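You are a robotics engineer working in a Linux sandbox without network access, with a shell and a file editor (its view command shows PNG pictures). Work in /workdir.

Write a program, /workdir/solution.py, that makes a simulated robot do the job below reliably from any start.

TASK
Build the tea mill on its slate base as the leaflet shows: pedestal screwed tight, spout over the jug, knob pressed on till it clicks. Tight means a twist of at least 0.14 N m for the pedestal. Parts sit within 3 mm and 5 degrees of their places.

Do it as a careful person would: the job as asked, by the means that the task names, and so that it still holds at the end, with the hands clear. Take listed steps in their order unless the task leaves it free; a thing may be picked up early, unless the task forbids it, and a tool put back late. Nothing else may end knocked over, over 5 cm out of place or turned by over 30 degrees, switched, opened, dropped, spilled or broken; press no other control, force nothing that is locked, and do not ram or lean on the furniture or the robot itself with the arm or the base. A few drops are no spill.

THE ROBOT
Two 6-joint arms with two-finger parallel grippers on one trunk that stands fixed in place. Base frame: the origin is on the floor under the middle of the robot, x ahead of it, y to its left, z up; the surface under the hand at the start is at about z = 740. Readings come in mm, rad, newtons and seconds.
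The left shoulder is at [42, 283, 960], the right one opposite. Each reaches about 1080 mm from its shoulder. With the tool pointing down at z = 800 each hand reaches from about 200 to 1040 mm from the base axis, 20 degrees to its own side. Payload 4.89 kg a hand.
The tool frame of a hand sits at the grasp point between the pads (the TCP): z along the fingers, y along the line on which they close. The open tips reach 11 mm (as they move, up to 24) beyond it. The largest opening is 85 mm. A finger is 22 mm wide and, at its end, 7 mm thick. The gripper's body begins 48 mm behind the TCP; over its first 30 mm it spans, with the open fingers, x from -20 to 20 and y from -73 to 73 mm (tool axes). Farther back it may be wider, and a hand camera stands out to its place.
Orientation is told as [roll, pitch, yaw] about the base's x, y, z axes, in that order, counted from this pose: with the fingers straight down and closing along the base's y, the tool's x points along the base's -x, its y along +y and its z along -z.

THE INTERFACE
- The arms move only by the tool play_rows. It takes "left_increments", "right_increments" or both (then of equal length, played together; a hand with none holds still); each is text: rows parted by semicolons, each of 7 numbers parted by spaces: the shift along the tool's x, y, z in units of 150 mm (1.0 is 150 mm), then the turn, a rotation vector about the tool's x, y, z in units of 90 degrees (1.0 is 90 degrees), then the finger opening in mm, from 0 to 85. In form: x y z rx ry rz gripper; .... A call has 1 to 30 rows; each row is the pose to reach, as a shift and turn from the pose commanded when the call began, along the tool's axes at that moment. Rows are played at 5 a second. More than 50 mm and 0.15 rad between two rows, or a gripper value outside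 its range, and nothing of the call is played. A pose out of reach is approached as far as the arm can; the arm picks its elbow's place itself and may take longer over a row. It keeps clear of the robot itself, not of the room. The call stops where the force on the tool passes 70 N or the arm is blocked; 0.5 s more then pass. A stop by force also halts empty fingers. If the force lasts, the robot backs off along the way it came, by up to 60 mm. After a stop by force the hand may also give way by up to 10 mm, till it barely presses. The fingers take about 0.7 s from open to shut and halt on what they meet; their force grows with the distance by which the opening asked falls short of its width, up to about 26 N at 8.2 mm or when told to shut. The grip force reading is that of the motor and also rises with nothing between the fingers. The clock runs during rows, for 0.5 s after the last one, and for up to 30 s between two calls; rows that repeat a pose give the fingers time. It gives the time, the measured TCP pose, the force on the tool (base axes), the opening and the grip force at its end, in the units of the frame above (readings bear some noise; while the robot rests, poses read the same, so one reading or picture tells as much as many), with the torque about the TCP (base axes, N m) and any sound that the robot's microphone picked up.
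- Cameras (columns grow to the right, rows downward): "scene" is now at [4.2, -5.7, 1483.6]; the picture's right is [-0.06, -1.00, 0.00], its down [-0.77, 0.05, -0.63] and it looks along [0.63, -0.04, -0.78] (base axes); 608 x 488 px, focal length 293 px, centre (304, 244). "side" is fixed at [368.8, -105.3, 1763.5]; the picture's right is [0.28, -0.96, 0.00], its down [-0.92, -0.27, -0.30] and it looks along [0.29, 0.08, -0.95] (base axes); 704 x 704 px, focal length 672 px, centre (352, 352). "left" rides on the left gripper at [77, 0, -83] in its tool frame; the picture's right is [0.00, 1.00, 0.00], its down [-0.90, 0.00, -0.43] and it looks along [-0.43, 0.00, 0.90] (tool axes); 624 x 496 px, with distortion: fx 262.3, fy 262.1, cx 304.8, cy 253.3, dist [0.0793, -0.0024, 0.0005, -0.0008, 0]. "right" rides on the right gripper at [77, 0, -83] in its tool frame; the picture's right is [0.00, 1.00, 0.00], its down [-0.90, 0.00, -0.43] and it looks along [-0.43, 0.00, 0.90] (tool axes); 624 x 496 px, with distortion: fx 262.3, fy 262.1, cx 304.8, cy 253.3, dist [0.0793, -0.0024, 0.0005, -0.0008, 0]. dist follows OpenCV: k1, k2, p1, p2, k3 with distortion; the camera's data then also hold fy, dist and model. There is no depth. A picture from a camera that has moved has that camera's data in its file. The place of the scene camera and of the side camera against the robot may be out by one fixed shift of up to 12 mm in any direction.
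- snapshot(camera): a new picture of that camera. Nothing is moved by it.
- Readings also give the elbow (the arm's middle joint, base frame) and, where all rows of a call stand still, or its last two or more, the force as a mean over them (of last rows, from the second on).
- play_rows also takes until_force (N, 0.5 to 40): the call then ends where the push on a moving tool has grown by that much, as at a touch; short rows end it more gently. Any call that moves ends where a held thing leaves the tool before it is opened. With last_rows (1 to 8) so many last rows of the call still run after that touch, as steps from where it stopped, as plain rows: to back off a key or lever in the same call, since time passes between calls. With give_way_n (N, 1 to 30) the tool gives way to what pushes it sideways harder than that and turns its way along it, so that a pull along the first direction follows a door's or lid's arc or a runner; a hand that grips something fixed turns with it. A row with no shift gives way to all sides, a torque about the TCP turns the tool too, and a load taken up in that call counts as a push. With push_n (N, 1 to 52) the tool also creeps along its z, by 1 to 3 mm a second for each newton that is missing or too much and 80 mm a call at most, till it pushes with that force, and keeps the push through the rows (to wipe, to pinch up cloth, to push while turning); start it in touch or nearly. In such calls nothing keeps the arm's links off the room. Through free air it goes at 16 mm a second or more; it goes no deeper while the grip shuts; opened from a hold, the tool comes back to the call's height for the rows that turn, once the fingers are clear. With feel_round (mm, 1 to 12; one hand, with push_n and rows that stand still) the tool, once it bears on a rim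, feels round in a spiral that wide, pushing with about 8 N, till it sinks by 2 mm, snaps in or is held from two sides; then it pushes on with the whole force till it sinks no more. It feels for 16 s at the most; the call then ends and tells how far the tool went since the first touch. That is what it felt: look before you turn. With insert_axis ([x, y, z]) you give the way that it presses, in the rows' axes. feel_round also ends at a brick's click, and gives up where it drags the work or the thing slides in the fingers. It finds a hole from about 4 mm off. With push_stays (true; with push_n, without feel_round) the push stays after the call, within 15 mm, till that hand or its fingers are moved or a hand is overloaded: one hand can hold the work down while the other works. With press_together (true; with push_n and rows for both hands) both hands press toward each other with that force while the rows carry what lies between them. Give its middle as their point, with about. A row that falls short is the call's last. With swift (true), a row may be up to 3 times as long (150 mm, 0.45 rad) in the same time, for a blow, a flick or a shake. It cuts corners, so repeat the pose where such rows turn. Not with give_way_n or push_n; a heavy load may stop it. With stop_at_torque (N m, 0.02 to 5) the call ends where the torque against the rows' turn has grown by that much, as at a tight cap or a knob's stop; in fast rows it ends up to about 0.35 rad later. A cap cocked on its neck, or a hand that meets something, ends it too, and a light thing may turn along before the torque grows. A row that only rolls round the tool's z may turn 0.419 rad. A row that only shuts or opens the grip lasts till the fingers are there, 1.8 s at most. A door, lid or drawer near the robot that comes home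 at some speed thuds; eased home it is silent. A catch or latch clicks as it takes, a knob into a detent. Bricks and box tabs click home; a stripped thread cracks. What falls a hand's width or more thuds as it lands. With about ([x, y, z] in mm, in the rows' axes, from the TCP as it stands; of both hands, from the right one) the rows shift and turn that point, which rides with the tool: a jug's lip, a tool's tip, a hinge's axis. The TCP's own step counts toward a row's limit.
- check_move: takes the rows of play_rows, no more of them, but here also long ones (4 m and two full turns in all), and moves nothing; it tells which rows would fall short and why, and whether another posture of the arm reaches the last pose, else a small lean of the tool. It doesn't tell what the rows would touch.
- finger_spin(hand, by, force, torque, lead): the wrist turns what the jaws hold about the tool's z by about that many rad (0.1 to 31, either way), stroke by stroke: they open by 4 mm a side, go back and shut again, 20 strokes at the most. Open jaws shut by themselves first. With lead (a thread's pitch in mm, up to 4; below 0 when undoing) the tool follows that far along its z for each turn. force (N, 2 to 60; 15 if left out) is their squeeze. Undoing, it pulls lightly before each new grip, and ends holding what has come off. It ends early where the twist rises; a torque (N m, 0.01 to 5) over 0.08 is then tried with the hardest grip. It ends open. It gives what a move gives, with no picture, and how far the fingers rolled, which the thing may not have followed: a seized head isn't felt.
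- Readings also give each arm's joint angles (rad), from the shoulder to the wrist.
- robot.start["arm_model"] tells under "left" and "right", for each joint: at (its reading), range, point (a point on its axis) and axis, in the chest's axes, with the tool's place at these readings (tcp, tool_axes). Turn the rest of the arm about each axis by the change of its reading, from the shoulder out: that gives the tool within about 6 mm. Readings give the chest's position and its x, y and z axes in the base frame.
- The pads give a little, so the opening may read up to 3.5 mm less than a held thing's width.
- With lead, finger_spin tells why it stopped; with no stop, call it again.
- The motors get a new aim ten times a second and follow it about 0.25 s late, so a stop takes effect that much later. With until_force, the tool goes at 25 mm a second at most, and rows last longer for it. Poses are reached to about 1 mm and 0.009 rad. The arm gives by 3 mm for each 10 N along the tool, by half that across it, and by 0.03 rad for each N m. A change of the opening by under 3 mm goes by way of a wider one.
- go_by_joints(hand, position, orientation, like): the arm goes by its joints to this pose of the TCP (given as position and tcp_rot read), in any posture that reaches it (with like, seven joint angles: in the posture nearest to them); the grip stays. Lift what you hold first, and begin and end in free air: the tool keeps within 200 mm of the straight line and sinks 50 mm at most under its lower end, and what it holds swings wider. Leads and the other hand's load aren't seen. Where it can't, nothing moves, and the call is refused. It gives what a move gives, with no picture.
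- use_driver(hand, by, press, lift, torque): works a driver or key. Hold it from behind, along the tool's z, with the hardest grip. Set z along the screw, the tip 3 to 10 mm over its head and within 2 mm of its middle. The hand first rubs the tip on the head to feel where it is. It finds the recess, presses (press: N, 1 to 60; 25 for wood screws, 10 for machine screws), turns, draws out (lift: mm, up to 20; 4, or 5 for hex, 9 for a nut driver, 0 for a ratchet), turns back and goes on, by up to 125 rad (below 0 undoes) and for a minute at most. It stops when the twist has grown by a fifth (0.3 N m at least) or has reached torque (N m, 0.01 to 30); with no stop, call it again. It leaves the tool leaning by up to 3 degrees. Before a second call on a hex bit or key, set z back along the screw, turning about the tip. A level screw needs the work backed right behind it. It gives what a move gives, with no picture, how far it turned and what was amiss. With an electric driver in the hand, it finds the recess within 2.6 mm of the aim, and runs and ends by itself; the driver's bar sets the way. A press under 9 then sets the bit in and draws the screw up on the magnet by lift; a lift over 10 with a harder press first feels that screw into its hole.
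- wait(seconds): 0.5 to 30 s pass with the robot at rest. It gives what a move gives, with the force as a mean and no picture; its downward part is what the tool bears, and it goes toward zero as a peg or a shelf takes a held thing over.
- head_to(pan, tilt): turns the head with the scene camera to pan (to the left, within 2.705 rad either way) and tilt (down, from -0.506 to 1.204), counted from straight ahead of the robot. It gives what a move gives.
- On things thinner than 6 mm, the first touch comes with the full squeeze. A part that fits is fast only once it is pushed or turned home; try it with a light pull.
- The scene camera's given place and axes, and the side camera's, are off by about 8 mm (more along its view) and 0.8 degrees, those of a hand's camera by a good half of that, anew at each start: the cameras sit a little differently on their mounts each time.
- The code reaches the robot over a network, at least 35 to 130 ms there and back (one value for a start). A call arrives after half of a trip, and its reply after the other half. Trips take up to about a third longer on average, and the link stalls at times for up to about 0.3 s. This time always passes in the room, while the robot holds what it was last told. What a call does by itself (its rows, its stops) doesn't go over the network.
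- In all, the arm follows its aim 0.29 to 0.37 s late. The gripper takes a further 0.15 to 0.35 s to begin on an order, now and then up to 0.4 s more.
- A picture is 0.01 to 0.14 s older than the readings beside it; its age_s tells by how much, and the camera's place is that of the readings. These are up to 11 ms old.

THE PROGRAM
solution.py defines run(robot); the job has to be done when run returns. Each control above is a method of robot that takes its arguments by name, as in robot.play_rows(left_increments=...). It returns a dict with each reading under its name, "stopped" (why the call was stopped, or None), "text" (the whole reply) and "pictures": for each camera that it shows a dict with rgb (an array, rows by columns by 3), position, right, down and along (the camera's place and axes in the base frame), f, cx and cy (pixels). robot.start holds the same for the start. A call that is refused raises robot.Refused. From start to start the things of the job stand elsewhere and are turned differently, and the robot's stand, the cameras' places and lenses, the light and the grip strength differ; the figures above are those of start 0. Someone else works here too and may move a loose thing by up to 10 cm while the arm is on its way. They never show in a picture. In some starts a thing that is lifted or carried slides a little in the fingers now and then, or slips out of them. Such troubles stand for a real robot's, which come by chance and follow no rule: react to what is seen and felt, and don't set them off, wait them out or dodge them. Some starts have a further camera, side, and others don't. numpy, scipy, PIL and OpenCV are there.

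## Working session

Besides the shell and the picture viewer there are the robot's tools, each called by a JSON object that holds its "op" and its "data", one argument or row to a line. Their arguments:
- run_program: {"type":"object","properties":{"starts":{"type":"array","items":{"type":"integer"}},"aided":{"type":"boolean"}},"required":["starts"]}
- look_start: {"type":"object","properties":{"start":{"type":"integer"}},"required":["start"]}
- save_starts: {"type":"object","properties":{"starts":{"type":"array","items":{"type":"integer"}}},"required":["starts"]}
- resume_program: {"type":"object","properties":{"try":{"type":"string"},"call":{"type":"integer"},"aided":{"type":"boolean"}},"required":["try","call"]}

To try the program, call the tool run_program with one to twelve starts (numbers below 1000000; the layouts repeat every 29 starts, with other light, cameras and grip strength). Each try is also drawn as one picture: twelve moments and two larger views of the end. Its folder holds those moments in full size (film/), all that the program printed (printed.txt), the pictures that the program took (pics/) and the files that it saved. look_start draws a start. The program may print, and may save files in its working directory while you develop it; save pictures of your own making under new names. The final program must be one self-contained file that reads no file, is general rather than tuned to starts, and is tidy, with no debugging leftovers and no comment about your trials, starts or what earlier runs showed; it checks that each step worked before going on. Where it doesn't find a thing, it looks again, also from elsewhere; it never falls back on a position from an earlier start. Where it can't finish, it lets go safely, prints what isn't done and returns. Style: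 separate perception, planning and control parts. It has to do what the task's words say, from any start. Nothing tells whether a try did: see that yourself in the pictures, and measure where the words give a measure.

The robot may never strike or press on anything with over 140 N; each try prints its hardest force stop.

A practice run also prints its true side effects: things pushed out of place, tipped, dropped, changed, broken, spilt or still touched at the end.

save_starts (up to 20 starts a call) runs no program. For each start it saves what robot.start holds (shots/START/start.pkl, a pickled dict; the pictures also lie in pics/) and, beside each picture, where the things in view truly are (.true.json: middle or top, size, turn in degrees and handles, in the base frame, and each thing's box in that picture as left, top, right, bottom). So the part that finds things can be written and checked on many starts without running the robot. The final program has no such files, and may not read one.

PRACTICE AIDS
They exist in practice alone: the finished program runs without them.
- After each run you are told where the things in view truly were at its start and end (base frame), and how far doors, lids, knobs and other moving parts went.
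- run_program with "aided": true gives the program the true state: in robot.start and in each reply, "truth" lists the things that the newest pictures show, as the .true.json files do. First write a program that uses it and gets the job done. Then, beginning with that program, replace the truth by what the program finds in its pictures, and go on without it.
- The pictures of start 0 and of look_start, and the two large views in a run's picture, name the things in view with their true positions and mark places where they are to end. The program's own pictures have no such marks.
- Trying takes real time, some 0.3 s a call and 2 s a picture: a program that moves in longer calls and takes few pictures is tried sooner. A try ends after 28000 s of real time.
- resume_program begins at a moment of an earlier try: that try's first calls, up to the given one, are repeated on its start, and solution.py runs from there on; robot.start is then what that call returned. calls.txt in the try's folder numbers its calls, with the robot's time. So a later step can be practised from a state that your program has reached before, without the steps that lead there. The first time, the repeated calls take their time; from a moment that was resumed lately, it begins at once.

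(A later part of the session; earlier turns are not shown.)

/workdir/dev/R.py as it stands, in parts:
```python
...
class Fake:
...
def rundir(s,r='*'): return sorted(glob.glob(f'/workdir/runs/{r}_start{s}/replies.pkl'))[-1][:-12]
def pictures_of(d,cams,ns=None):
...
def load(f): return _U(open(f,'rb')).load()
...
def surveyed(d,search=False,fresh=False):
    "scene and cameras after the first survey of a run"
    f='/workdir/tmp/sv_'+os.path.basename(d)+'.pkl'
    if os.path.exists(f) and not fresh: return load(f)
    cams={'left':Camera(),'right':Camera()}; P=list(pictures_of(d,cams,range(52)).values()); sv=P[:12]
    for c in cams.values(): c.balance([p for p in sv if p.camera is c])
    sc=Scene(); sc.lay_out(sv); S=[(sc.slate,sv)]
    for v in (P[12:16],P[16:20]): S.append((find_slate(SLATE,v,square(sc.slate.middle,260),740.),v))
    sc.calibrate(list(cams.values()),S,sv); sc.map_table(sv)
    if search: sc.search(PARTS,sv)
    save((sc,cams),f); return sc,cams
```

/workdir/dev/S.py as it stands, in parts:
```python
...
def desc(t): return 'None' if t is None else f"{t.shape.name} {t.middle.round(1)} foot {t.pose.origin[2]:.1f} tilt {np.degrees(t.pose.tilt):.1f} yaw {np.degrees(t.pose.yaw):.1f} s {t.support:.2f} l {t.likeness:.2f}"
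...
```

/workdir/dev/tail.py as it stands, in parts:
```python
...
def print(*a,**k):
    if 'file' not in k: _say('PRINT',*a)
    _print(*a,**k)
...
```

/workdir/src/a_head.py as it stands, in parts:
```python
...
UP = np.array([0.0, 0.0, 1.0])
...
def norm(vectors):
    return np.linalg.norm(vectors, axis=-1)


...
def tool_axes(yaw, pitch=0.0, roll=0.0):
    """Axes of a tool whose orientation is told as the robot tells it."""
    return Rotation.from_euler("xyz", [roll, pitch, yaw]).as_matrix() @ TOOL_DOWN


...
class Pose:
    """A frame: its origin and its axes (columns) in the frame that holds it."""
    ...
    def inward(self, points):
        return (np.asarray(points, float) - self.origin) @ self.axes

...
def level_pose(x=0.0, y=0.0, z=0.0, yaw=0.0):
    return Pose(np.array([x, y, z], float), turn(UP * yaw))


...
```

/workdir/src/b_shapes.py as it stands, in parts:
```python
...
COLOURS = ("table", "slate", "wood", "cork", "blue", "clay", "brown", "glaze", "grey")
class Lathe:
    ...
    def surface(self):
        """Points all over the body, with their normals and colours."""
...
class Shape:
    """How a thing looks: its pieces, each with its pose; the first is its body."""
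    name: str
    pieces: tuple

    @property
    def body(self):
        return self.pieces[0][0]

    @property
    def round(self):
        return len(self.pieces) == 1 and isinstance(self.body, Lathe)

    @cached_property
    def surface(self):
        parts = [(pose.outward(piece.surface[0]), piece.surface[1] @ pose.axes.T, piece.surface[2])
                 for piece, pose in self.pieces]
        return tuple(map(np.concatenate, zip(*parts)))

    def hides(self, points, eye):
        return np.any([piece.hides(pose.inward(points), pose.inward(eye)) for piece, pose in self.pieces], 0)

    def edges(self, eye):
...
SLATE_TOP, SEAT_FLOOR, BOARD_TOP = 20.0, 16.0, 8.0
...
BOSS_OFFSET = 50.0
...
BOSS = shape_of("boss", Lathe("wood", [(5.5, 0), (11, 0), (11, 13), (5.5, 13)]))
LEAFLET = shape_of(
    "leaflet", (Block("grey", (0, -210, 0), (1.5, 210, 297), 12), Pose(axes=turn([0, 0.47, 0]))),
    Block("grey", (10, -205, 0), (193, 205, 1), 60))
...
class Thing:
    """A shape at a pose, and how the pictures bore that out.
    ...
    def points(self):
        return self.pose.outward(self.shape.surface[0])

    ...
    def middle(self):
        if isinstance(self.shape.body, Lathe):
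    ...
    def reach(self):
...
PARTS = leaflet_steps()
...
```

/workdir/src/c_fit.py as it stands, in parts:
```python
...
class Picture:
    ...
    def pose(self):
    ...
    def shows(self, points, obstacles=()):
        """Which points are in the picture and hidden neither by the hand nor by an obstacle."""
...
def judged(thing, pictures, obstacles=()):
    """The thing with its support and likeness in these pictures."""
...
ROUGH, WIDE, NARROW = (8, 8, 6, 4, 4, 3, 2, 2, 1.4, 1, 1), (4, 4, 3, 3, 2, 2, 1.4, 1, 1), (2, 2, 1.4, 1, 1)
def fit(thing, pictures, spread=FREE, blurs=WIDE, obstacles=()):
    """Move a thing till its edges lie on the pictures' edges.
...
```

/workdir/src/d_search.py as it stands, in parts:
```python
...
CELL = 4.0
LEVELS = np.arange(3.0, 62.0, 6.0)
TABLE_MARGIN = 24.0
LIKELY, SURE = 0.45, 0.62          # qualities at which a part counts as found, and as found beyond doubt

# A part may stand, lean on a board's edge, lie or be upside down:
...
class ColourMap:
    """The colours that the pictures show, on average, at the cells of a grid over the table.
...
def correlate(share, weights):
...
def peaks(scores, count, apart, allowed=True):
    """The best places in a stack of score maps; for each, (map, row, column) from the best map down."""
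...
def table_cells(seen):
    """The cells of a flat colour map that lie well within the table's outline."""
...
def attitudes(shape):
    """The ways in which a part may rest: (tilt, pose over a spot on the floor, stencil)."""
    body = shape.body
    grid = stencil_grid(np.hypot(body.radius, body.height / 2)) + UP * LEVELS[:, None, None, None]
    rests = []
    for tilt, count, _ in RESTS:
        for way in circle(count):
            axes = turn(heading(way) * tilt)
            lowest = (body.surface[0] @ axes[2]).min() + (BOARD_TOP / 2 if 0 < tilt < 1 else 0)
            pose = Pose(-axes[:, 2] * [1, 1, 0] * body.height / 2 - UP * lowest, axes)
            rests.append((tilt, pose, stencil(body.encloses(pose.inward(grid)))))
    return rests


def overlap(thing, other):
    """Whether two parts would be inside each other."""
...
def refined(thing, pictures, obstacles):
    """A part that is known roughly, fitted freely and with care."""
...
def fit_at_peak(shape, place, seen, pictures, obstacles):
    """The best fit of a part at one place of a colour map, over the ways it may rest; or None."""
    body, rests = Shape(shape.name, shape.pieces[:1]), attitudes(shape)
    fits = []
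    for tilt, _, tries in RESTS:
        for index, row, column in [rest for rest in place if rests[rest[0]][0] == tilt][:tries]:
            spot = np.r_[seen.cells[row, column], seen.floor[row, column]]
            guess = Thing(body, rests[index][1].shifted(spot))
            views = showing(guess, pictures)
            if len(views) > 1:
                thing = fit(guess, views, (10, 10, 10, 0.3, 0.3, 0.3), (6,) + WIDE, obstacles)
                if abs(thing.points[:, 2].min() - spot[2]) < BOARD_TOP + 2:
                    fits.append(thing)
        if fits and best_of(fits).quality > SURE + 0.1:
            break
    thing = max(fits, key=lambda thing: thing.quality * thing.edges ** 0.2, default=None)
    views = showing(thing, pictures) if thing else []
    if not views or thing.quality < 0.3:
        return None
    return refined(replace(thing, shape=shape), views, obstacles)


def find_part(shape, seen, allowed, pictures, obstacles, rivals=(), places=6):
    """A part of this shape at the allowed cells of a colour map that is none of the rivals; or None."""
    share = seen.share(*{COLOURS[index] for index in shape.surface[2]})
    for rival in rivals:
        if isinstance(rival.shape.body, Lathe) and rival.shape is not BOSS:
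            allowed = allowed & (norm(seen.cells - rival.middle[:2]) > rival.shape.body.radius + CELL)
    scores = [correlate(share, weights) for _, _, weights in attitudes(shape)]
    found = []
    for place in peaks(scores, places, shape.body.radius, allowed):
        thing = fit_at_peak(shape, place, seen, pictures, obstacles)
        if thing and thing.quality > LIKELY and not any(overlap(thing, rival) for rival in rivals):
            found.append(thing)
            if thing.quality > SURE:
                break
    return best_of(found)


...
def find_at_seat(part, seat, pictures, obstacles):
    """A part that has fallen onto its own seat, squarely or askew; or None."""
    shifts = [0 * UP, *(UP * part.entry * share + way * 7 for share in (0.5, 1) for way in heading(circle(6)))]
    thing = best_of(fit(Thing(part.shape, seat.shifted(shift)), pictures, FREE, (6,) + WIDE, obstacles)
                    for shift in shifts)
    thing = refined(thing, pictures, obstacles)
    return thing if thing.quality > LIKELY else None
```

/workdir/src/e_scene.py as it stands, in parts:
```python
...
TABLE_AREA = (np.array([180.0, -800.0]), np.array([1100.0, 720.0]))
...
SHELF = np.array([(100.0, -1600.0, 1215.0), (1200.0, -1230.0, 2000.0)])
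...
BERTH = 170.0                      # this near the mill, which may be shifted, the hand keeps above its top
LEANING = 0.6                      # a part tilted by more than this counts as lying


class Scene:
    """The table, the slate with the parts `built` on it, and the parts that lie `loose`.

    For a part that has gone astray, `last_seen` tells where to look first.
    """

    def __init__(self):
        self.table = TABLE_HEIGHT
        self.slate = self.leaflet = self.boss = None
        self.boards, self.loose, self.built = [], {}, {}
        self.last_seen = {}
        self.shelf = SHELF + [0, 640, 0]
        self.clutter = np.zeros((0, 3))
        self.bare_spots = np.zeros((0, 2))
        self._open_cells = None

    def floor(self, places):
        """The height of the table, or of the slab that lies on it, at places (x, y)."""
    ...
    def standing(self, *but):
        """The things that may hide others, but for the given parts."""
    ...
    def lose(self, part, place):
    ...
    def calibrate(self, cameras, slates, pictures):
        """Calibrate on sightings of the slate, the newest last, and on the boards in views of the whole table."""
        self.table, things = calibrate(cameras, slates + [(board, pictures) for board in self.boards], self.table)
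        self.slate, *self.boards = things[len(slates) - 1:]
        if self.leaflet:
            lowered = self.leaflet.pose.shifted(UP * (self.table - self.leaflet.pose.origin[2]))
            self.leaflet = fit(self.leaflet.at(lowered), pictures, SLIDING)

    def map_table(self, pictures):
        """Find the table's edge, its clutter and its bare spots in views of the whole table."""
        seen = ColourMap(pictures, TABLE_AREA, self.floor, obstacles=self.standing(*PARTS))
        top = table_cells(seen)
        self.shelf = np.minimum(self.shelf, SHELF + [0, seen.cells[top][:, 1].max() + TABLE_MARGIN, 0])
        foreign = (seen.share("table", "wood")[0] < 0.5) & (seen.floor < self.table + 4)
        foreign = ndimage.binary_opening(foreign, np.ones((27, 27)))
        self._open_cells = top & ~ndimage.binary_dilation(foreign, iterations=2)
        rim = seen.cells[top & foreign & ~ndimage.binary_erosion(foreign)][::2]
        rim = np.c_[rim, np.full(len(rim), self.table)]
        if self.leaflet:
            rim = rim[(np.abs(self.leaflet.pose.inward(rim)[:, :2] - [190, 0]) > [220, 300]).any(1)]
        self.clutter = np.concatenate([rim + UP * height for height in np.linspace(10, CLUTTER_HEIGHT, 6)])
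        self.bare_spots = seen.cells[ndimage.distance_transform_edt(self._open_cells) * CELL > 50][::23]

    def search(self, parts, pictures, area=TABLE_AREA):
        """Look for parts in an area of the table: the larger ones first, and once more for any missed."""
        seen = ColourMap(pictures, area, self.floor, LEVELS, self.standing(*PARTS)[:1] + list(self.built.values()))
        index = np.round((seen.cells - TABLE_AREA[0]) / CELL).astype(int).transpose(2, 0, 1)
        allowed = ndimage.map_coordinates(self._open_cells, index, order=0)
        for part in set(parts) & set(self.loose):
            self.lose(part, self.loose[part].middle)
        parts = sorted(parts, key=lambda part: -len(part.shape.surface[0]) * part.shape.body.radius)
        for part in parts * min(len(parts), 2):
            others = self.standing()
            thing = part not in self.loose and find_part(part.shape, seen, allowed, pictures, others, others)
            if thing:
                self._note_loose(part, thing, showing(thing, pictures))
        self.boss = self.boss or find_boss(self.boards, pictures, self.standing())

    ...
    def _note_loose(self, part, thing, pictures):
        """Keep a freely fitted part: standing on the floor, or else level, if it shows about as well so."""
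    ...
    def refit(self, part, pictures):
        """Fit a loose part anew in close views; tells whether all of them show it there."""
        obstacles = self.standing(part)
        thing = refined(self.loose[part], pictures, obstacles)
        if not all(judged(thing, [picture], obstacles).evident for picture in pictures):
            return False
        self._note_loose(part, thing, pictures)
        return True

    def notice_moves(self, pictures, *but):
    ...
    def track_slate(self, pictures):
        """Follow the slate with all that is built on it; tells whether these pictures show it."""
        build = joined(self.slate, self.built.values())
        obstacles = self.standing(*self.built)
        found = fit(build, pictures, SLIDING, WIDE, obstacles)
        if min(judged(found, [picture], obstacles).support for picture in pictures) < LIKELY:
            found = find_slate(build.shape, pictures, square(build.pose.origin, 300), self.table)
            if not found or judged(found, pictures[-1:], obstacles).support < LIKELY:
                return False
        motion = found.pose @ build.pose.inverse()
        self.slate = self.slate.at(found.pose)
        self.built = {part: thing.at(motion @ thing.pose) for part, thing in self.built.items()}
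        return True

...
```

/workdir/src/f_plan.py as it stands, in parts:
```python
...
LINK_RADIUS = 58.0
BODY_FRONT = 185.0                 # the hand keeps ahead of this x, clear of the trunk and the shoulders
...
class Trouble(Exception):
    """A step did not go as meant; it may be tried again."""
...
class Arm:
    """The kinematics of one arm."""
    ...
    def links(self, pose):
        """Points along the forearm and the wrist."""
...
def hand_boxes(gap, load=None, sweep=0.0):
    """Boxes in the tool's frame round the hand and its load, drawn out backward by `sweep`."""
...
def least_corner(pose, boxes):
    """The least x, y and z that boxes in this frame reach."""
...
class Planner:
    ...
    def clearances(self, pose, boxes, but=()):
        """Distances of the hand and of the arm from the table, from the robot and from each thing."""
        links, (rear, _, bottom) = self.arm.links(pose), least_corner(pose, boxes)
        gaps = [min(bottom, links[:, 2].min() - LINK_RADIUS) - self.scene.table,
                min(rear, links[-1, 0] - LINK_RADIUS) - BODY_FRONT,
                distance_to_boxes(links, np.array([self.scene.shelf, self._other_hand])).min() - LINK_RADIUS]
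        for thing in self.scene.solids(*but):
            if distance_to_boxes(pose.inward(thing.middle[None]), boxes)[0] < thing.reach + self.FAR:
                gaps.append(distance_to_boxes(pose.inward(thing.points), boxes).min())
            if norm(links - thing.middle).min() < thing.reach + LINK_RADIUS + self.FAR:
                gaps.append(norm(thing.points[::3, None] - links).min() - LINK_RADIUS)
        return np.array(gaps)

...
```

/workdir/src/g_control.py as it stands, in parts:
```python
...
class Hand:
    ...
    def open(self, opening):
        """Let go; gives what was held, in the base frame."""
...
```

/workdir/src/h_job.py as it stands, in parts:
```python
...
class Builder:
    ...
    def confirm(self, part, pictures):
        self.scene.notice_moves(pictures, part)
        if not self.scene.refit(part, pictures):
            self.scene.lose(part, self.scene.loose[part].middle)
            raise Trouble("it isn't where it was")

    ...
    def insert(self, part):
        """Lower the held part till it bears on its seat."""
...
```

View /workdir/tmp/a.png

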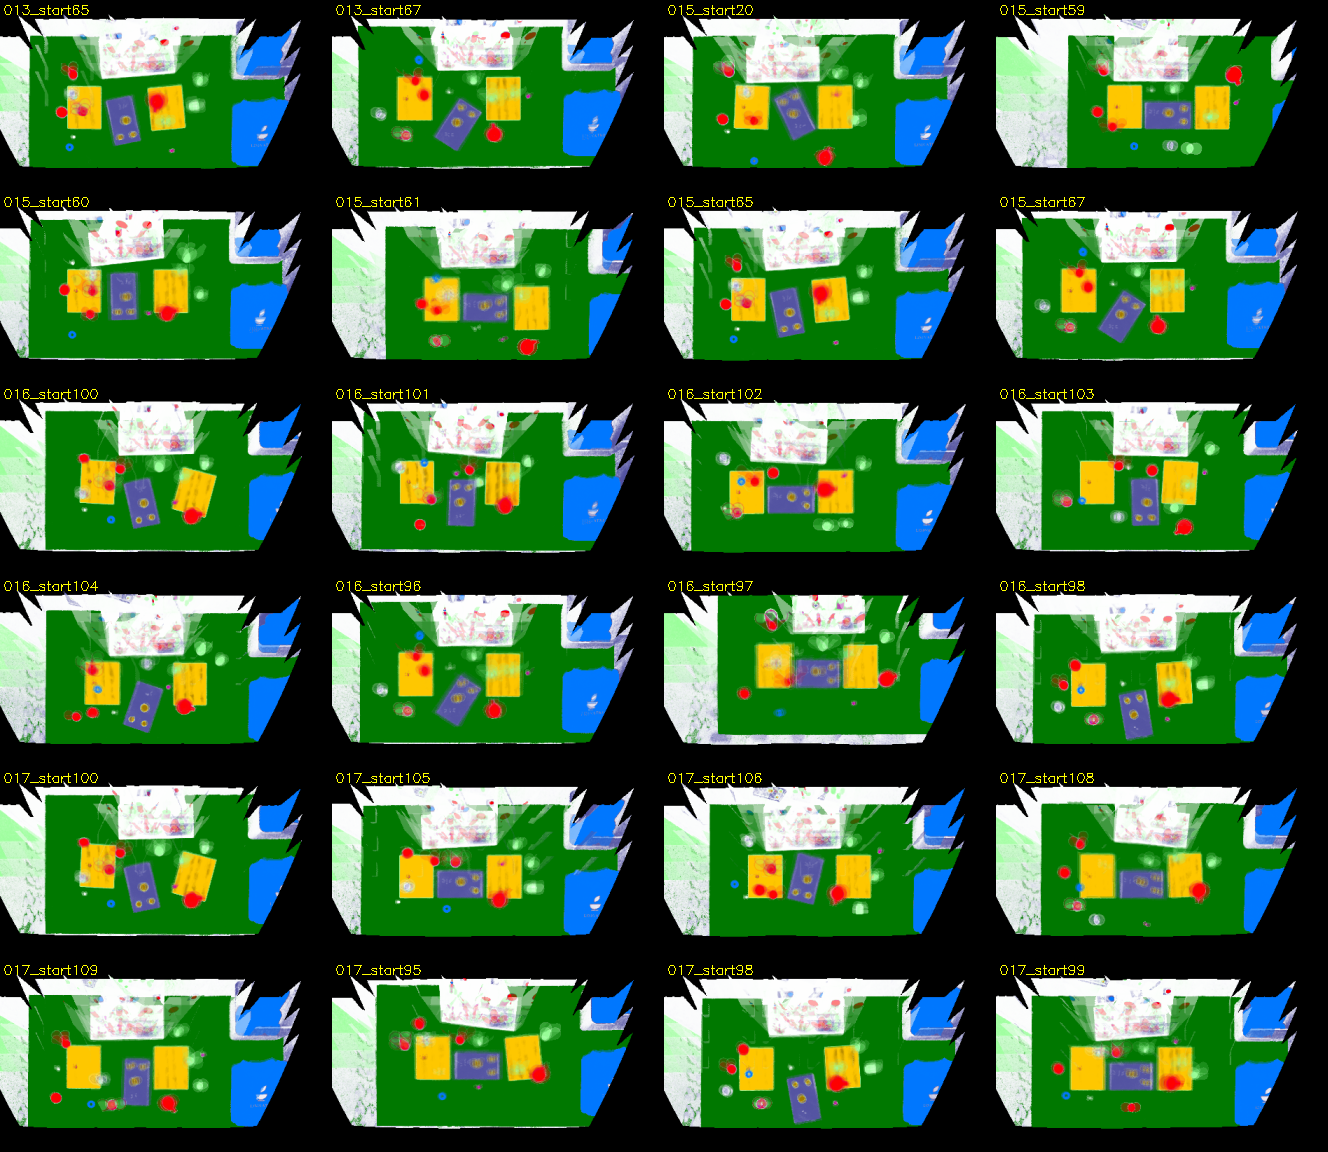

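```bash
cd /workdir; export OMP_NUM_THREADS=1; mkdir -p tmp/src_017; cp src/*.py tmp/src_017/; grep -n "least_corner" src/*.py dev/*.py | cut -c1-160; cat > dev/t32.py <<'E'
from R import *
d=rundir(108,'017'); f=Fake(d)
for n in (50,57,257,264,266,267):
    r=f.log[n-1][2]; a=r['right_tcp_rot']; pose=Pose(np.array(r['right_position'],float),tool_axes(a[2],a[1],a[0]))
    b=hand_boxes(85); hi=pose.origin+(b[:,:,None]*pose.axes).max(1).sum(-1).max(0)
    arm=Arm(f.start,'right'); print(n,pose.origin,np.round(a,2),hi,arm.links(pose)[:,0].max()+LINK_RADIUS)
for f in sorted(glob.glob('/workdir/runs/01[5-7]*/replies.pkl')):
    d=f[:-12]; sc,cams=surveyed(d)
    P=list(pictures_of(d,cams,range(34)).values())[:12]
    q=[fit(Thing(BOSS, board.pose @ level_pose(offset, 0, BOARD_TOP)), P,(1, 1, 1e-2, 1e-4, 1e-4, 1), NARROW, sc.standing()) for board in sc.boards for offset in (BOSS_OFFSET, -BOSS_OFFSET)]
    print(os.path.basename(d),[f'{t.middle[:2].round()} {t.support:.2f}*{t.likeness:.2f}' for t in sorted(q,key=lambda t:-t.quality)],flush=True)
E
timeout 570 python3 dev/t32.py
```

```text
src/f_plan.py:129:def least_corner(pose, boxes):
src/f_plan.py:172:        links, (rear, _, bottom) = self.arm.links(pose), least_corner(pose, boxes)
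src/f_plan.py:200:        lack = self.scene.headroom(pose.origin) + extra - least_corner(pose, boxes)[2]
src/f_plan.py:206:            own_hang = pose.origin[2] - least_corner(pose, boxes)[2]
src/f_plan.py:211:        hang = max(pose.origin[2] - least_corner(pose, boxes)[2] for pose in (start, goal))
src/f_plan.py:362:        height = -min((held.points @ upright[2]).min(), least_corner(Pose(axes=upright), boxes)[2] - 4)
50 [ 927.3 -460.6  844. ] [0.   0.   1.98] [1002.859 -413.127  986.188] 984.8024004030244
57 [ 924.3 -437.7  852.6] [-0.01  0.01  2.35] [1013.723 -371.727  995.302] 979.9693634699144
257 [ 929.1 -462.   845.1] [-0.01 -0.    1.97] [1003.815 -415.303  987.686] 984.882868824187
264 [ 923.1 -438.   851.5] [0.   0.01 2.35] [1012.857 -371.503  993.898] 978.980834001947
266 [ 928.9 -471.2  851.7] [ 0.02 -0.01 -1.15] [1003.091 -367.33   994.59 ] 982.9882726840726
267 [ 940.3 -268.9  851.2] [-0.02 -0.03  0.79] [1005.134 -203.476  994.626] 991.6380324579025
015_start20 ['[585. 346.] 0.35*0.81', '[ 580. -130.] 0.05*0.98', '[581. 247.] 0.04*0.99', '[ 580. -230.] 0.04*0.99']
015_start59 ['[584. 115.] 0.35*0.74', '[584.  15.] 0.06*0.99', '[ 580. -480.] 0.05*0.98', '[ 580. -380.] 0.05*0.97']
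015_start60 ['[630. 370.] 0.42*0.75', '[ 630. -129.] 0.05*0.98', '[ 630. -230.] 0.05*0.96', '[630. 271.] 0.26*0.00']
015_start61 ['[580. 219.] 0.33*0.74', '[580. 120.] 0.31*0.24', '[ 542. -395.] 0.05*0.98', '[ 540. -294.] 0.04*0.99']
015_start65 ['[580. 370.] 0.32*0.44', '[580. 270.] 0.06*0.98', '[ 575. -102.] 0.31*0.15', '[ 584. -201.] 0.05*0.99']
015_start67 ['[630. 369.] 0.38*0.75', '[ 630. -230.] 0.39*0.46', '[ 630. -132.] 0.21*0.22', '[629. 270.] 0.23*0.01']
016_start100 ['[635. 286.] 0.38*0.71', '[628. 187.] 0.26*0.23', '[ 587. -259.] 0.05*0.99', '[ 561. -356.] 0.05*0.97']
016_start101 ['[629. 369.] 0.39*0.68', '[ 625. -223.] 0.23*0.89', '[629. 270.] 0.07*0.80', '[ 628. -122.] 0.06*0.94']
016_start102 ['[580. 371.] 0.38*0.77', '[580. 271.] 0.07*0.99', '[ 580. -230.] 0.04*0.99', '[ 580. -130.] 0.25*0.00']
016_start103 ['[630. 269.] 0.44*0.77', '[630. 171.] 0.04*0.99', '[ 626. -299.] 0.24*0.18', '[ 631. -200.] 0.04*0.99']
016_start104 ['[580. 269.] 0.36*0.75', '[580. 170.] 0.06*0.91', '[ 580. -331.] 0.06*0.98', '[ 581. -231.] 0.05*0.97']
016_start96 ['[630. 369.] 0.38*0.82', '[ 631. -229.] 0.34*0.64', '[ 630. -131.] 0.33*0.17', '[630. 270.] 0.51*0.07']
016_start97 ['[680. 220.] 0.33*0.76', '[681. 121.] 0.15*0.78', '[ 680. -381.] 0.07*0.98', '[ 680. -281.] 0.06*0.99']
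016_start98 ['[579. 320.] 0.32*0.77', '[ 579. -171.] 0.23*0.64', '[580. 220.] 0.06*0.98', '[ 585. -271.] 0.05*0.96']
017_start100 ['[635. 286.] 0.38*0.71', '[ 587. -259.] 0.05*0.99', '[ 561. -356.] 0.05*0.97', '[628. 187.] 0.21*0.06']
017_start105 ['[580. 369.] 0.36*0.80', '[580. 270.] 0.05*0.99', '[ 580. -129.] 0.04*0.98', '[ 580. -230.] 0.04*0.99']
017_start106 ['[580. 269.] 0.38*0.77', '[580. 170.] 0.17*0.89', '[ 580. -330.] 0.05*0.99', '[ 580. -230.] 0.04*0.99']
017_start108 ['[579. 269.] 0.33*0.82', '[ 584. -333.] 0.06*0.99', '[580. 170.] 0.05*0.99', '[ 579. -233.] 0.05*0.99']
017_start109 ['[580. 370.] 0.40*0.78', '[580. 270.] 0.05*0.99', '[ 580. -230.] 0.05*0.99', '[ 580. -130.] 0.04*0.98']
017_start95 ['[630. 269.] 0.43*0.73', '[ 628. -246.] 0.07*0.99', '[ 637. -347.] 0.06*0.99', '[630. 170.] 0.06*0.98']
017_start98 ['[579. 320.] 0.31*0.71', '[ 579. -171.] 0.26*0.39', '[580. 220.] 0.05*0.98', '[ 585. -271.] 0.05*0.96']
017_start99 ['[580. 320.] 0.37*0.80', '[ 580. -280.] 0.15*0.84', '[579. 220.] 0.06*0.99', '[ 579. -180.] 0.05*0.96']
```

```bash
cd /workdir; python3 - <<'E'
import glob,re,collections
Q=collections.defaultdict(list)
for f in sorted(glob.glob('runs/01[3-7]*/log.txt')):
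    L=open(f).read().split('\n')
    i=[k for k,l in enumerate(L) if l.endswith('search')]
    if not i: continue
    for l in L[i[0]+1:i[0]+12]:
        m=re.match(r'\s+(.*?): (.*)',l)
        if not m: continue
        q=re.search(r's (\S+) l (\S+)',l)
        Q[m.group(1)].append((round(float(q.group(1))*float(q.group(2)),2) if q else 0, f[5:-8], q.groups() if q else None))
for k,v in Q.items(): print(k,sorted(v)[:4])
# close views
Q=collections.defaultdict(list)
for f in sorted(glob.glob('runs/01[5-7]*/log.txt')):
    for l in open(f):
        m=re.search(r'(refit \w+|CHECK \w+ \[.*?\]|in hand.*gap \S+) ([a-z ]+) \[.* s (\S+) l (\S+)',l)
        if m: Q[m.group(1).split()[0],m.group(2)].append((round(float(m.group(3))*float(m.group(4))**.5,2),f[9:-8],m.group(3),m.group(4)))
for k,v in sorted(Q.items()): print(k,sorted(v)[:3])
E
```

```text
pedestal [(0.7, '016_start100', ('0.75', '0.94')), (0.7, '017_start100', ('0.75', '0.94')), (0.71, '013_start63', ('0.78', '0.91')), (0.72, '017_start108', ('0.79', '0.91'))]
jug [(0.53, '017_start105', ('0.69', '0.77')), (0.54, '013_start65', ('0.71', '0.76')), (0.55, '015_start65', ('0.72', '0.76')), (0.55, '017_start106', ('0.72', '0.76'))]
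cup 1 [(0.6, '016_start101', ('0.72', '0.84')), (0.63, '013_start61', ('0.68', '0.92')), (0.63, '015_start61', ('0.68', '0.92')), (0.66, '013_start65', ('0.73', '0.91'))]
cup 2 [(0.59, '016_start101', ('0.70', '0.85')), (0.63, '017_start105', ('0.69', '0.92')), (0.66, '017_start109', ('0.71', '0.93')), (0.67, '013_start61', ('0.71', '0.94'))]
spout dish [(0.62, '016_start101', ('0.66', '0.94')), (0.63, '016_start103', ('0.66', '0.95')), (0.66, '016_start100', ('0.69', '0.95')), (0.67, '013_start61', ('0.70', '0.96'))]
seal ring [(0.67, '017_start98', ('0.70', '0.96')), (0.7, '016_start98', ('0.72', '0.97')), (0.72, '016_start104', ('0.76', '0.95')), (0.73, '016_start101', ('0.76', '0.96'))]
valve core [(0.56, '017_start108', ('0.58', '0.96')), (0.62, '013_start63', ('0.79', '0.78')), (0.62, '017_start95', ('0.78', '0.80')), (0.66, '016_start101', ('0.82', '0.80'))]
pot [(0.58, '015_start20', ('0.74', '0.79')), (0.58, '016_start97', ('0.74', '0.78')), (0.62, '013_start65', ('0.80', '0.77')), (0.62, '015_start65', ('0.81', '0.76'))]
strainer [(0.54, '017_start108', ('0.69', '0.78')), (0.55, '016_start96', ('0.70', '0.78')), (0.58, '013_start65', ('0.75', '0.77')), (0.58, '016_start100', ('0.74', '0.78'))]
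lid [(0.71, '016_start97', ('0.73', '0.97')), (0.72, '015_start20', ('0.74', '0.97')), (0.72, '016_start100', ('0.77', '0.94')), (0.73, '016_start104', ('0.78', '0.94'))]
knob [(0.51, '015_start65', ('0.78', '0.66')), (0.51, '017_start109', ('0.81', '0.63')), (0.52, '013_start63', ('0.76', '0.68')), (0.52, '017_start108', ('0.78', '0.67'))]
('CHECK', 'cup') [(0.7, 'start101', '0.73', '0.92'), (0.72, 'start109', '0.78', '0.86'), (0.73, 'start103', '0.79', '0.85')]
('CHECK', 'jug') [(0.79, 'start103', '0.83', '0.91'), (0.8, 'start101', '0.84', '0.90'), (0.81, 'start109', '0.85', '0.90')]
('CHECK', 'knob') [(0.63, 'start20', '0.81', '0.60'), (0.65, 'start101', '0.79', '0.67'), (0.65, 'start103', '0.77', '0.71')]
('CHECK', 'lid') [(0.72, 'start105', '0.72', '0.99'), (0.72, 'start97', '0.72', '0.99'), (0.73, 'start20', '0.76', '0.92')]
('CHECK', 'pedestal') [(0.7, 'start101', '0.75', '0.87'), (0.7, 'start97', '0.71', '0.97'), (0.73, 'start108', '0.74', '0.98')]
('CHECK', 'pot') [(0.7, 'start65', '0.73', '0.93'), (0.71, 'start97', '0.74', '0.92'), (0.72, 'start101', '0.76', '0.89')]
('CHECK', 'seal ring') [(0.7, 'start100', '0.71', '0.97'), (0.72, 'start97', '0.73', '0.96'), (0.72, 'start98', '0.73', '0.97')]
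('CHECK', 'spout dish') [(0.52, 'start101', '0.60', '0.76'), (0.61, 'start65', '0.69', '0.77'), (0.61, 'start97', '0.65', '0.89')]
('CHECK', 'strainer') [(0.65, 'start97', '0.75', '0.76'), (0.67, 'start100', '0.76', '0.77'), (0.68, 'start106', '0.76', '0.81')]
('CHECK', 'valve core') [(0.73, 'start100', '0.76', '0.92'), (0.73, 'start20', '0.77', '0.90'), (0.73, 'start97', '0.76', '0.92')]
('in', 'cup') [(0.56, 'start100', '0.62', '0.82'), (0.6, 'start101', '0.65', '0.85'), (0.66, 'start101', '0.68', '0.93')]
('in', 'jug') [(0.68, 'start65', '0.77', '0.79'), (0.72, 'start101', '0.81', '0.80'), (0.72, 'start60', '0.79', '0.84')]
('in', 'knob') [(0.57, 'start109', '0.71', '0.64'), (0.58, 'start59', '0.74', '0.62'), (0.6, 'start100', '0.66', '0.84')]
('in', 'lid') [(0.7, 'start100', '0.72', '0.95'), (0.73, 'start104', '0.78', '0.87'), (0.74, 'start106', '0.79', '0.87')]
('in', 'pedestal') [(0.65, 'start101', '0.71', '0.85'), (0.65, 'start101', '0.72', '0.82'), (0.67, 'start100', '0.73', '0.84')]
('in', 'pot') [(0.71, 'start100', '0.78', '0.82'), (0.71, 'start98', '0.78', '0.83'), (0.72, 'start101', '0.79', '0.84')]
('in', 'seal ring') [(0.64, 'start99', '0.65', '0.98'), (0.64, 'start99', '0.65', '0.98'), (0.66, 'start100', '0.66', '0.99')]
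('in', 'spout dish') [(0.5, 'start101', '0.57', '0.76'), (0.5, 'start96', '0.57', '0.77'), (0.51, 'start101', '0.58', '0.76')]
('in', 'strainer') [(0.54, 'start102', '0.61', '0.78'), (0.57, 'start102', '0.64', '0.79'), (0.63, 'start67', '0.73', '0.75')]
('in', 'valve core') [(0.49, 'start96', '0.53', '0.86'), (0.52, 'start103', '0.56', '0.87'), (0.53, 'start101', '0.55', '0.94')]
('refit', 'cup') [(0.56, 'start101', '0.62', '0.83'), (0.59, 'start100', '0.66', '0.79'), (0.59, 'start101', '0.65', '0.83')]
('refit', 'jug') [(0.55, 'start65', '0.61', '0.82'), (0.58, 'start105', '0.66', '0.76'), (0.59, 'start105', '0.66', '0.81')]
('refit', 'knob') [(0.64, 'start101', '0.79', '0.65'), (0.65, 'start101', '0.78', '0.70'), (0.65, 'start109', '0.78', '0.70')]
('refit', 'lid') [(0.61, 'start65', '0.61', '0.99'), (0.66, 'start65', '0.67', '0.98'), (0.68, 'start96', '0.69', '0.96')]
('refit', 'pedestal') [(0.67, 'start65', '0.79', '0.71'), (0.68, 'start67', '0.73', '0.86'), (0.68, 'start96', '0.72', '0.90')]
('refit', 'pot') [(0.54, 'start65', '0.70', '0.59'), (0.56, 'start65', '0.69', '0.65'), (0.59, 'start104', '0.75', '0.62')]
('refit', 'seal ring') [(0.74, 'start108', '0.75', '0.98'), (0.74, 'start98', '0.76', '0.96'), (0.75, 'start97', '0.75', '1.00')]
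('refit', 'spout dish') [(0.59, 'start101', '0.64', '0.85'), (0.59, 'start65', '0.67', '0.77'), (0.6, 'start101', '0.67', '0.81')]
('refit', 'strainer') [(0.54, 'start102', '0.61', '0.78'), (0.62, 'start96', '0.69', '0.82'), (0.62, 'start96', '0.70', '0.78')]
('refit', 'valve core') [(0.57, 'start108', '0.58', '0.96'), (0.63, 'start65', '0.65', '0.94'), (0.64, 'start101', '0.71', '0.82')]
```

```bash
cd /workdir; export OMP_NUM_THREADS=1; python3 - <<'E'
import re
def sub(f,a,b,n=1):
    s=open(f).read(); assert s.count(a)>=1,(f,a); open(f,'w').write(s.replace(a,b))
# wall
sub('src/f_plan.py','''def least_corner(pose, boxes):
    """The least x, y and z that boxes in this frame reach."""
    return pose.origin + (boxes[:, :, None] * pose.axes).min(1).sum(-1).min(0)
''','''def bounds(pose, boxes):
    """The least and the greatest x, y and z that boxes in this frame reach."""
    spans = boxes[:, :, None] * pose.axes
    return pose.origin + spans.min(1).sum(-1).min(0), pose.origin + spans.max(1).sum(-1).max(0)


def lowest(pose, boxes):
    return bounds(pose, boxes)[0][2]
''')
sub('src/f_plan.py','''        """Distances of the hand and of the arm from the table, from the robot and from each thing."""
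        links, (rear, _, bottom) = self.arm.links(pose), least_corner(pose, boxes)
        gaps = [min(bottom, links[:, 2].min() - LINK_RADIUS) - self.scene.table,
                min(rear, links[-1, 0] - LINK_RADIUS) - BODY_FRONT,
''','''        """Distances of the hand and of the arm from the room, from the robot and from each thing."""
        links, (low, high) = self.arm.links(pose), bounds(pose, boxes)
        gaps = [min(low[2], links[:, 2].min() - LINK_RADIUS) - self.scene.table,
                self.scene.wall - max(high[0], links[:, 0].max() + LINK_RADIUS),
                min(low[0], links[-1, 0] - LINK_RADIUS) - BODY_FRONT,
''')
s=open('src/f_plan.py').read()
s=s.replace('least_corner(pose, boxes)[2]','lowest(pose, boxes)').replace('least_corner(Pose(axes=upright), boxes)[2]','lowest(Pose(axes=upright), boxes)')
open('src/f_plan.py','w').write(s)
sub('src/d_search.py','''            lowest = (body.surface[0] @ axes[2]).min() + (BOARD_TOP / 2 if 0 < tilt < 1 else 0)
            pose = Pose(-axes[:, 2] * [1, 1, 0] * body.height / 2 - UP * lowest, axes)''','''            bottom = (body.surface[0] @ axes[2]).min() + (BOARD_TOP / 2 if 0 < tilt < 1 else 0)
            pose = Pose(-axes[:, 2] * [1, 1, 0] * body.height / 2 - UP * bottom, axes)''')
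sub('src/e_scene.py','''        self.shelf = SHELF + [0, 640, 0]
''','''        self.shelf, self.wall = SHELF + [0, 640, 0], 970.0
''')
sub('src/e_scene.py','''        """Find the table's edge, its clutter and its bare spots in views of the whole table."""
        seen = ColourMap(pictures, TABLE_AREA, self.floor, obstacles=self.standing(*PARTS))
        top = table_cells(seen)
        self.shelf = np.minimum(self.shelf, SHELF + [0, seen.cells[top][:, 1].max() + TABLE_MARGIN, 0])
''','''        """Find the table's edges, its clutter and its bare spots in views of the whole table."""
        seen = ColourMap(pictures, TABLE_AREA, self.floor, obstacles=self.standing(*PARTS))
        top = table_cells(seen)
        far_edge, left_edge = seen.cells[top].max(0) + TABLE_MARGIN
        self.shelf, self.wall = np.minimum(self.shelf, SHELF + [0, left_edge, 0]), far_edge - 10
''')
sub('src/e_scene.py','''        if self.leaflet:
            rim = rim[(np.abs(self.leaflet.pose.inward(rim)[:, :2] - [190, 0]) > [220, 300]).any(1)]
''','''        if self.leaflet:
            self._open_cells &= ~self._behind_leaflet(seen.cells, 12, 15)
            rim = rim[~self._behind_leaflet(rim[:, :2], 30, 90)]
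''')
sub('src/e_scene.py','''    def search(self, parts, pictures, area=TABLE_AREA):''','''    def _behind_leaflet(self, places, front, side):
        """Which places (x, y) lie under or behind the leaflet, or within these margins of it."""
        local = (places - self.leaflet.pose.origin[:2]) @ self.leaflet.pose.axes[:2, :2]
        return (local[..., 0] > -front) & (np.abs(local[..., 1]) < LEAFLET.body.high[1] + side)

    def search(self, parts, pictures, area=TABLE_AREA):''')
E
cat > dev/t33.py <<'E'
"best false candidates per shape"
from R import *
fs=sorted(glob.glob('/workdir/runs/01[5-7]*/replies.pkl'))[int(sys.argv[1])::2]
for f in fs:
    d=f[:-12]; sc,cams=surveyed(d)
    P=list(pictures_of(d,cams,range(34)).values())[:12]
    sc.clutter=np.zeros((0,3)); sc.shelf=SHELF+[0,640,0]; sc.map_table(P); sc.loose={}; sc.search(PARTS,P)
    seen = ColourMap(P, TABLE_AREA, sc.floor, LEVELS, sc.standing(*PARTS)[:1])
    print('==',os.path.basename(d),'wall',sc.wall,'missing',[p.name for p in PARTS if p not in sc.loose])
    for part in PARTS:
        if part.name=='cup 2': continue
        shape=part.shape; rivals=sc.standing(); allowed=sc._open_cells
        share = seen.share(*{COLOURS[index] for index in shape.surface[2]})
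        for rival in rivals:
            if isinstance(rival.shape.body, Lathe) and rival.shape is not BOSS:
                allowed = allowed & (norm(seen.cells - rival.middle[:2]) > rival.shape.body.radius + CELL)
        scores = [correlate(share, weights) for _, _, weights in attitudes(shape)]
        for place in peaks(scores, 6, shape.body.radius, allowed):
            t = fit_at_peak(shape, place, seen, P, rivals)
            if t and not any(overlap(t,r) for r in rivals):
                print('   ',desc(t),f'q {t.quality:.2f} e {t.support*t.likeness**.5:.2f} sunk {(t.points[:,2]-sc.floor(t.points[:,:2])).min():.1f}',flush=True)
E
(timeout 1500 python3 dev/t33.py 0 > tmp/f0.txt 2>&1 &) ; (timeout 1500 python3 dev/t33.py 1 > tmp/f1.txt 2>&1 &) ; sleep 560; cat tmp/f0.txt tmp/f1.txt
```

```text
== 015_start20 wall 982.0 missing []
    seal ring [ 610.3 -750.8  755.8] foot 758.5 tilt 133.3 yaw 9.9 s 0.45 l 0.96 q 0.43 e 0.44 sunk -0.5
```

```bash
cd /workdir; ps aux --sort=-%cpu | head -5; free -m; cat tmp/f0.txt tmp/f1.txt
```

```text
USER       PID %CPU %MEM    VSZ   RSS TTY      STAT START   TIME COMMAND
agent    13288 50.0  0.1   7112  4184 ?        R    02:42   0:00 ps aux --sort=-%cpu
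               total        used        free      shared  buff/cache   available
Mem:            3987         983        2852          13         404        3003
Swap:              0           0           0
== 015_start20 wall 982.0 missing []
    seal ring [ 610.3 -750.8  755.8] foot 758.5 tilt 133.3 yaw 9.9 s 0.45 l 0.96 q 0.43 e 0.44 sunk -0.5
```

```bash
cd /workdir; sleep 500; cat tmp/f0.txt tmp/f1.txt; ps aux --sort=-%cpu | head -3
```

```text
== 015_start20 wall 982.0 missing []
    seal ring [ 610.3 -750.8  755.8] foot 758.5 tilt 133.3 yaw 9.9 s 0.45 l 0.96 q 0.43 e 0.44 sunk -0.5
== 015_start60 wall 1034.0 missing []
    strainer [ 788.1 -515.4  783.4] foot 778.2 tilt 70.4 yaw 2.1 s 0.37 l 0.85 q 0.31 e 0.34 sunk 16.8
== 015_start59 wall 982.0 missing []
== 015_start61 wall 982.0 missing []
    seal ring [ 612.6 -746.8  753.6] foot 755.1 tilt 112.4 yaw -104.6 s 0.28 l 0.87 q 0.24 e 0.26 sunk -6.2
    seal ring [ 612.9 -750.7  752.6] foot 751.1 tilt 67.8 yaw -3.6 s 0.28 l 0.87 q 0.24 e 0.26 sunk -6.8
USER       PID %CPU %MEM    VSZ   RSS TTY      STAT START   TIME COMMAND
```

```bash
cd /workdir; export OMP_NUM_THREADS=1; pkill -f t33.py; cat > dev/ed.py <<'E'
def sub(f,a,b):
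    f='/workdir/src/'+f; s=open(f).read(); assert s.count(a)==1,(f,s.count(a),a); open(f,'w').write(s.replace(a,b))
E
python3 - <<'E'
import sys; sys.path.insert(0,'dev')
from ed import sub
sub('b_shapes.py','''    @property
    def evident(self):
        """Whether a thing that was expected here shows; glare may have spoilt some of its colour."""
        return self.support * np.sqrt(self.likeness) > 0.42
''','''    @property
    def evidence(self):
        """How surely the thing is there; glare may have spoilt some of its colour."""
        return self.support * np.sqrt(self.likeness)

    @property
    def evident(self):
        """Whether a thing that was expected here shows."""
        return self.evidence > 0.42
''')
sub('d_search.py','''LIKELY, SURE = 0.45, 0.62          # qualities at which a part counts as found, and as found beyond doubt
''','''LIKELY = 0.5                       # the evidence at which a part that is sought counts as found
SURE = 0.62                        # the quality at which the search for it ends
''')
sub('d_search.py','''    body, rests = Shape(shape.name, shape.pieces[:1]), attitudes(shape)
    fits = []
''','''    def grounded(thing):
        return abs(thing.points[:, 2].min() - seen.floor[place[0][1:]]) < BOARD_TOP + 3

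    body, rests = Shape(shape.name, shape.pieces[:1]), attitudes(shape)
    fits = []
''')
sub('d_search.py','''                thing = fit(guess, views, (10, 10, 10, 0.3, 0.3, 0.3), (6,) + WIDE, obstacles)
                if abs(thing.points[:, 2].min() - spot[2]) < BOARD_TOP + 2:
                    fits.append(thing)
''','''                fits += filter(grounded, [fit(guess, views, (10, 10, 10, 0.3, 0.3, 0.3), (6,) + WIDE, obstacles)])
''')
sub('d_search.py','''    return refined(replace(thing, shape=shape), views, obstacles)
''','''    thing = refined(replace(thing, shape=shape), views, obstacles)
    return thing if grounded(thing) else None
''')
sub('d_search.py','if thing and thing.quality > LIKELY and not any','if thing and thing.evidence > LIKELY and not any')
sub('d_search.py','return thing if thing.quality > LIKELY else None','return thing if thing.evidence > LIKELY else None')
sub('e_scene.py','for picture in pictures) < LIKELY:','for picture in pictures) < SLATE_SUPPORT:')
sub('e_scene.py','obstacles).support < LIKELY:','obstacles).support < SLATE_SUPPORT:')
sub('e_scene.py','''counts as lying
''','''counts as lying
SLATE_SUPPORT = 0.45               # with less than this the slate counts as moved
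''')
sub('e_scene.py','''    For a part that has gone astray, `last_seen` tells where to look first.
''','''    For a part that has gone astray, `last_seen` tells where to look first;
    `refuted` are the finds that a close look didn't bear out.
''')
sub('e_scene.py','''        self.last_seen = {}
''','''        self.last_seen, self.refuted = {}, []
''')
sub('e_scene.py','''        foreign = (seen.share("table", "wood")[0] < 0.5) & (seen.floor < self.table + 4)
        foreign = ndimage.binary_opening(foreign, np.ones((27, 27)))
''','''        covered = (seen.share("table", "wood")[0] < 0.5) & (seen.floor < self.table + 4)
        foreign = ndimage.binary_dilation(ndimage.binary_opening(covered, np.ones((27, 27))), None, 8, covered)
''')
sub('e_scene.py','''            others = self.standing()
            thing = part not in self.loose and find_part(part.shape, seen, allowed, pictures, others, others)
''','''            others = self.standing()
            doubts = sum(norm(seen.cells - find.middle[:2]) < 30 for find in self.refuted if find.shape is part.shape)
            cells = allowed & (doubts < 2)
            thing = part not in self.loose and find_part(part.shape, seen, cells, pictures, others, others)
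''')
sub('e_scene.py','''        """Fit a loose part anew in close views; tells whether all of them show it there."""
''','''        """Fit a loose part anew in close views, or forget it unless all of them show it; tells which."""
''')
sub('e_scene.py','''        if not all(judged(thing, [picture], obstacles).evident for picture in pictures):
            return False
        self._note_loose(part, thing, pictures)
        return True
''','''        if all(judged(thing, [picture], obstacles).evident for picture in pictures):
            self._note_loose(part, thing, pictures)
        else:
            self.refuted.append(self.loose[part])
            self.lose(part, self.loose[part].middle)
        return part in self.loose
''')
sub('h_job.py','''            self.scene.lose(part, self.scene.loose[part].middle)
            raise Trouble("it isn't where it was")''','''            raise Trouble("it isn't where it was")''')
E
sed -i "s/if part.name=='cup 2': continue/if part.shape not in (RING,CORE,STRAINER,KNOB): continue/; s/if p not in sc.loose\])/if p not in sc.loose],flush=True)/" dev/t33.py
sed -i "s/    for part in PARTS:/    print('   true',[f'{p.name[:6]} {t.evidence:.2f}' for p,t in sc.loose.items() if t.evidence<.7],flush=True)\n    for part in PARTS:/" dev/t33.py
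(timeout 3000 python3 dev/t33.py 0 > tmp/f0.txt 2>&1 &) ; (timeout 3000 python3 dev/t33.py 1 > tmp/f1.txt 2>&1 &) ; sleep 500; cat tmp/f0.txt tmp/f1.txt
```

```text
Traceback (most recent call last):
  File "/workdir/dev/t33.py", line 7, in <module>
    sc.clutter=np.zeros((0,3)); sc.shelf=SHELF+[0,640,0]; sc.map_table(P); sc.loose={}; sc.search(PARTS,P)
                                                                                        ~~~~~~~~~^^^^^^^^^
  File "/workdir/src/e_scene.py", line 161, in search
    doubts = sum(norm(seen.cells - find.middle[:2]) < 30 for find in self.refuted if find.shape is part.shape)
                                                                     ^^^^^^^^^^^^
AttributeError: 'Scene' object has no attribute 'refuted'
Traceback (most recent call last):
  File "/workdir/dev/t33.py", line 7, in <module>
    sc.clutter=np.zeros((0,3)); sc.shelf=SHELF+[0,640,0]; sc.map_table(P); sc.loose={}; sc.search(PARTS,P)
                                                                                        ~~~~~~~~~^^^^^^^^^
  File "/workdir/src/e_scene.py", line 161, in search
    doubts = sum(norm(seen.cells - find.middle[:2]) < 30 for find in self.refuted if find.shape is part.shape)
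                                                                     ^^^^^^^^^^^^
AttributeError: 'Scene' object has no attribute 'refuted'
```

```bash
cd /workdir; export OMP_NUM_THREADS=1; python3 - <<'E'
s=open('dev/R.py').read()
s=s.replace("    if os.path.exists(f) and not fresh: return load(f)\n","    if os.path.exists(f) and not fresh:\n        sc,cams=load(f)\n        for k,v in vars(Scene()).items(): vars(sc).setdefault(k,v)\n        return sc,cams\n")
open('dev/R.py','w').write(s)
E
(timeout 3000 python3 dev/t33.py 0 > tmp/f0.txt 2>&1 &) ; (timeout 3000 python3 dev/t33.py 1 > tmp/f1.txt 2>&1 &) ; sleep 90; cat tmp/f0.txt tmp/f1.txt; sleep 480;  cat tmp/f0.txt tmp/f1.txt
```

```text
== 015_start59 wall 982.0 missing []
   true ['knob 0.69']
== 015_start20 wall 982.0 missing []
   true ['pot 0.65', 'strain 0.66']
== 015_start60 wall 1034.0 missing []
   true []
== 015_start59 wall 982.0 missing []
   true ['knob 0.69']
== 015_start61 wall 982.0 missing []
   true ['cup 1 0.65', 'knob 0.65']
== 015_start67 wall 1034.0 missing []
   true ['knob 0.70']
    seal ring [830.5 302.6 762.8] foot 762.0 tilt 79.3 yaw 43.6 s 0.43 l 0.80 q 0.34 e 0.38 sunk 3.6
```

```bash
cd /workdir; sleep 570;  cat tmp/f0.txt tmp/f1.txt
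```

```text
== 015_start20 wall 982.0 missing []
   true ['pot 0.65', 'strain 0.66']
== 015_start60 wall 1034.0 missing []
   true []
== 015_start65 wall 982.0 missing []
   true ['jug 0.63', 'strain 0.67', 'knob 0.63']
    strainer [ 810.2 -522.5  763.7] foot 757.2 tilt 65.0 yaw -0.4 s 0.56 l 0.73 q 0.40 e 0.47 sunk -3.0
    strainer [ 842.1 -522.3  763.6] foot 757.2 tilt 65.4 yaw -0.0 s 0.64 l 0.61 q 0.39 e 0.50 sunk -3.1
== 016_start100 wall 1034.0 missing []
   true ['strain 0.65', 'knob 0.69']
    seal ring [ 617.4 -625.7  750.6] foot 748.6 tilt 59.1 yaw -3.7 s 0.49 l 0.99 q 0.48 e 0.49 sunk -7.0
    knob [ 446.8 -342.6  760.3] foot 758.7 tilt 80.7 yaw 2.7 s 0.65 l 0.47 q 0.30 e 0.44 sunk 2.2
    knob [ 446.8 -342.6  760.3] foot 758.7 tilt 80.7 yaw 2.7 s 0.65 l 0.47 q 0.30 e 0.44 sunk 2.2
    knob [ 446.8 -342.6  760.3] foot 758.7 tilt 80.7 yaw 2.7 s 0.65 l 0.47 q 0.30 e 0.44 sunk 2.2
== 016_start102 wall 986.0 missing []
   true ['strain 0.70']
== 015_start59 wall 982.0 missing []
   true ['knob 0.69']
== 015_start61 wall 982.0 missing []
   true ['cup 1 0.65', 'knob 0.65']
== 015_start67 wall 1034.0 missing []
   true ['knob 0.70']
    seal ring [830.5 302.6 762.8] foot 762.0 tilt 79.3 yaw 43.6 s 0.43 l 0.80 q 0.34 e 0.38 sunk 3.6
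== 016_start101 wall 1034.0 missing []
   true ['spout  0.67', 'cup 1 0.67', 'cup 2 0.64', 'knob 0.66']
    strainer [ 885.5 -522.6  764.5] foot 758.2 tilt 65.8 yaw -0.6 s 0.43 l 0.76 q 0.33 e 0.38 sunk -2.3
    knob [ 535.8 -186.9  753.7] foot 747.8 tilt 54.2 yaw -9.9 s 0.67 l 0.50 q 0.33 e 0.47 sunk -6.8
== 016_start103 wall 1034.0 missing []
   true ['cup 2 0.70', 'knob 0.66']
```

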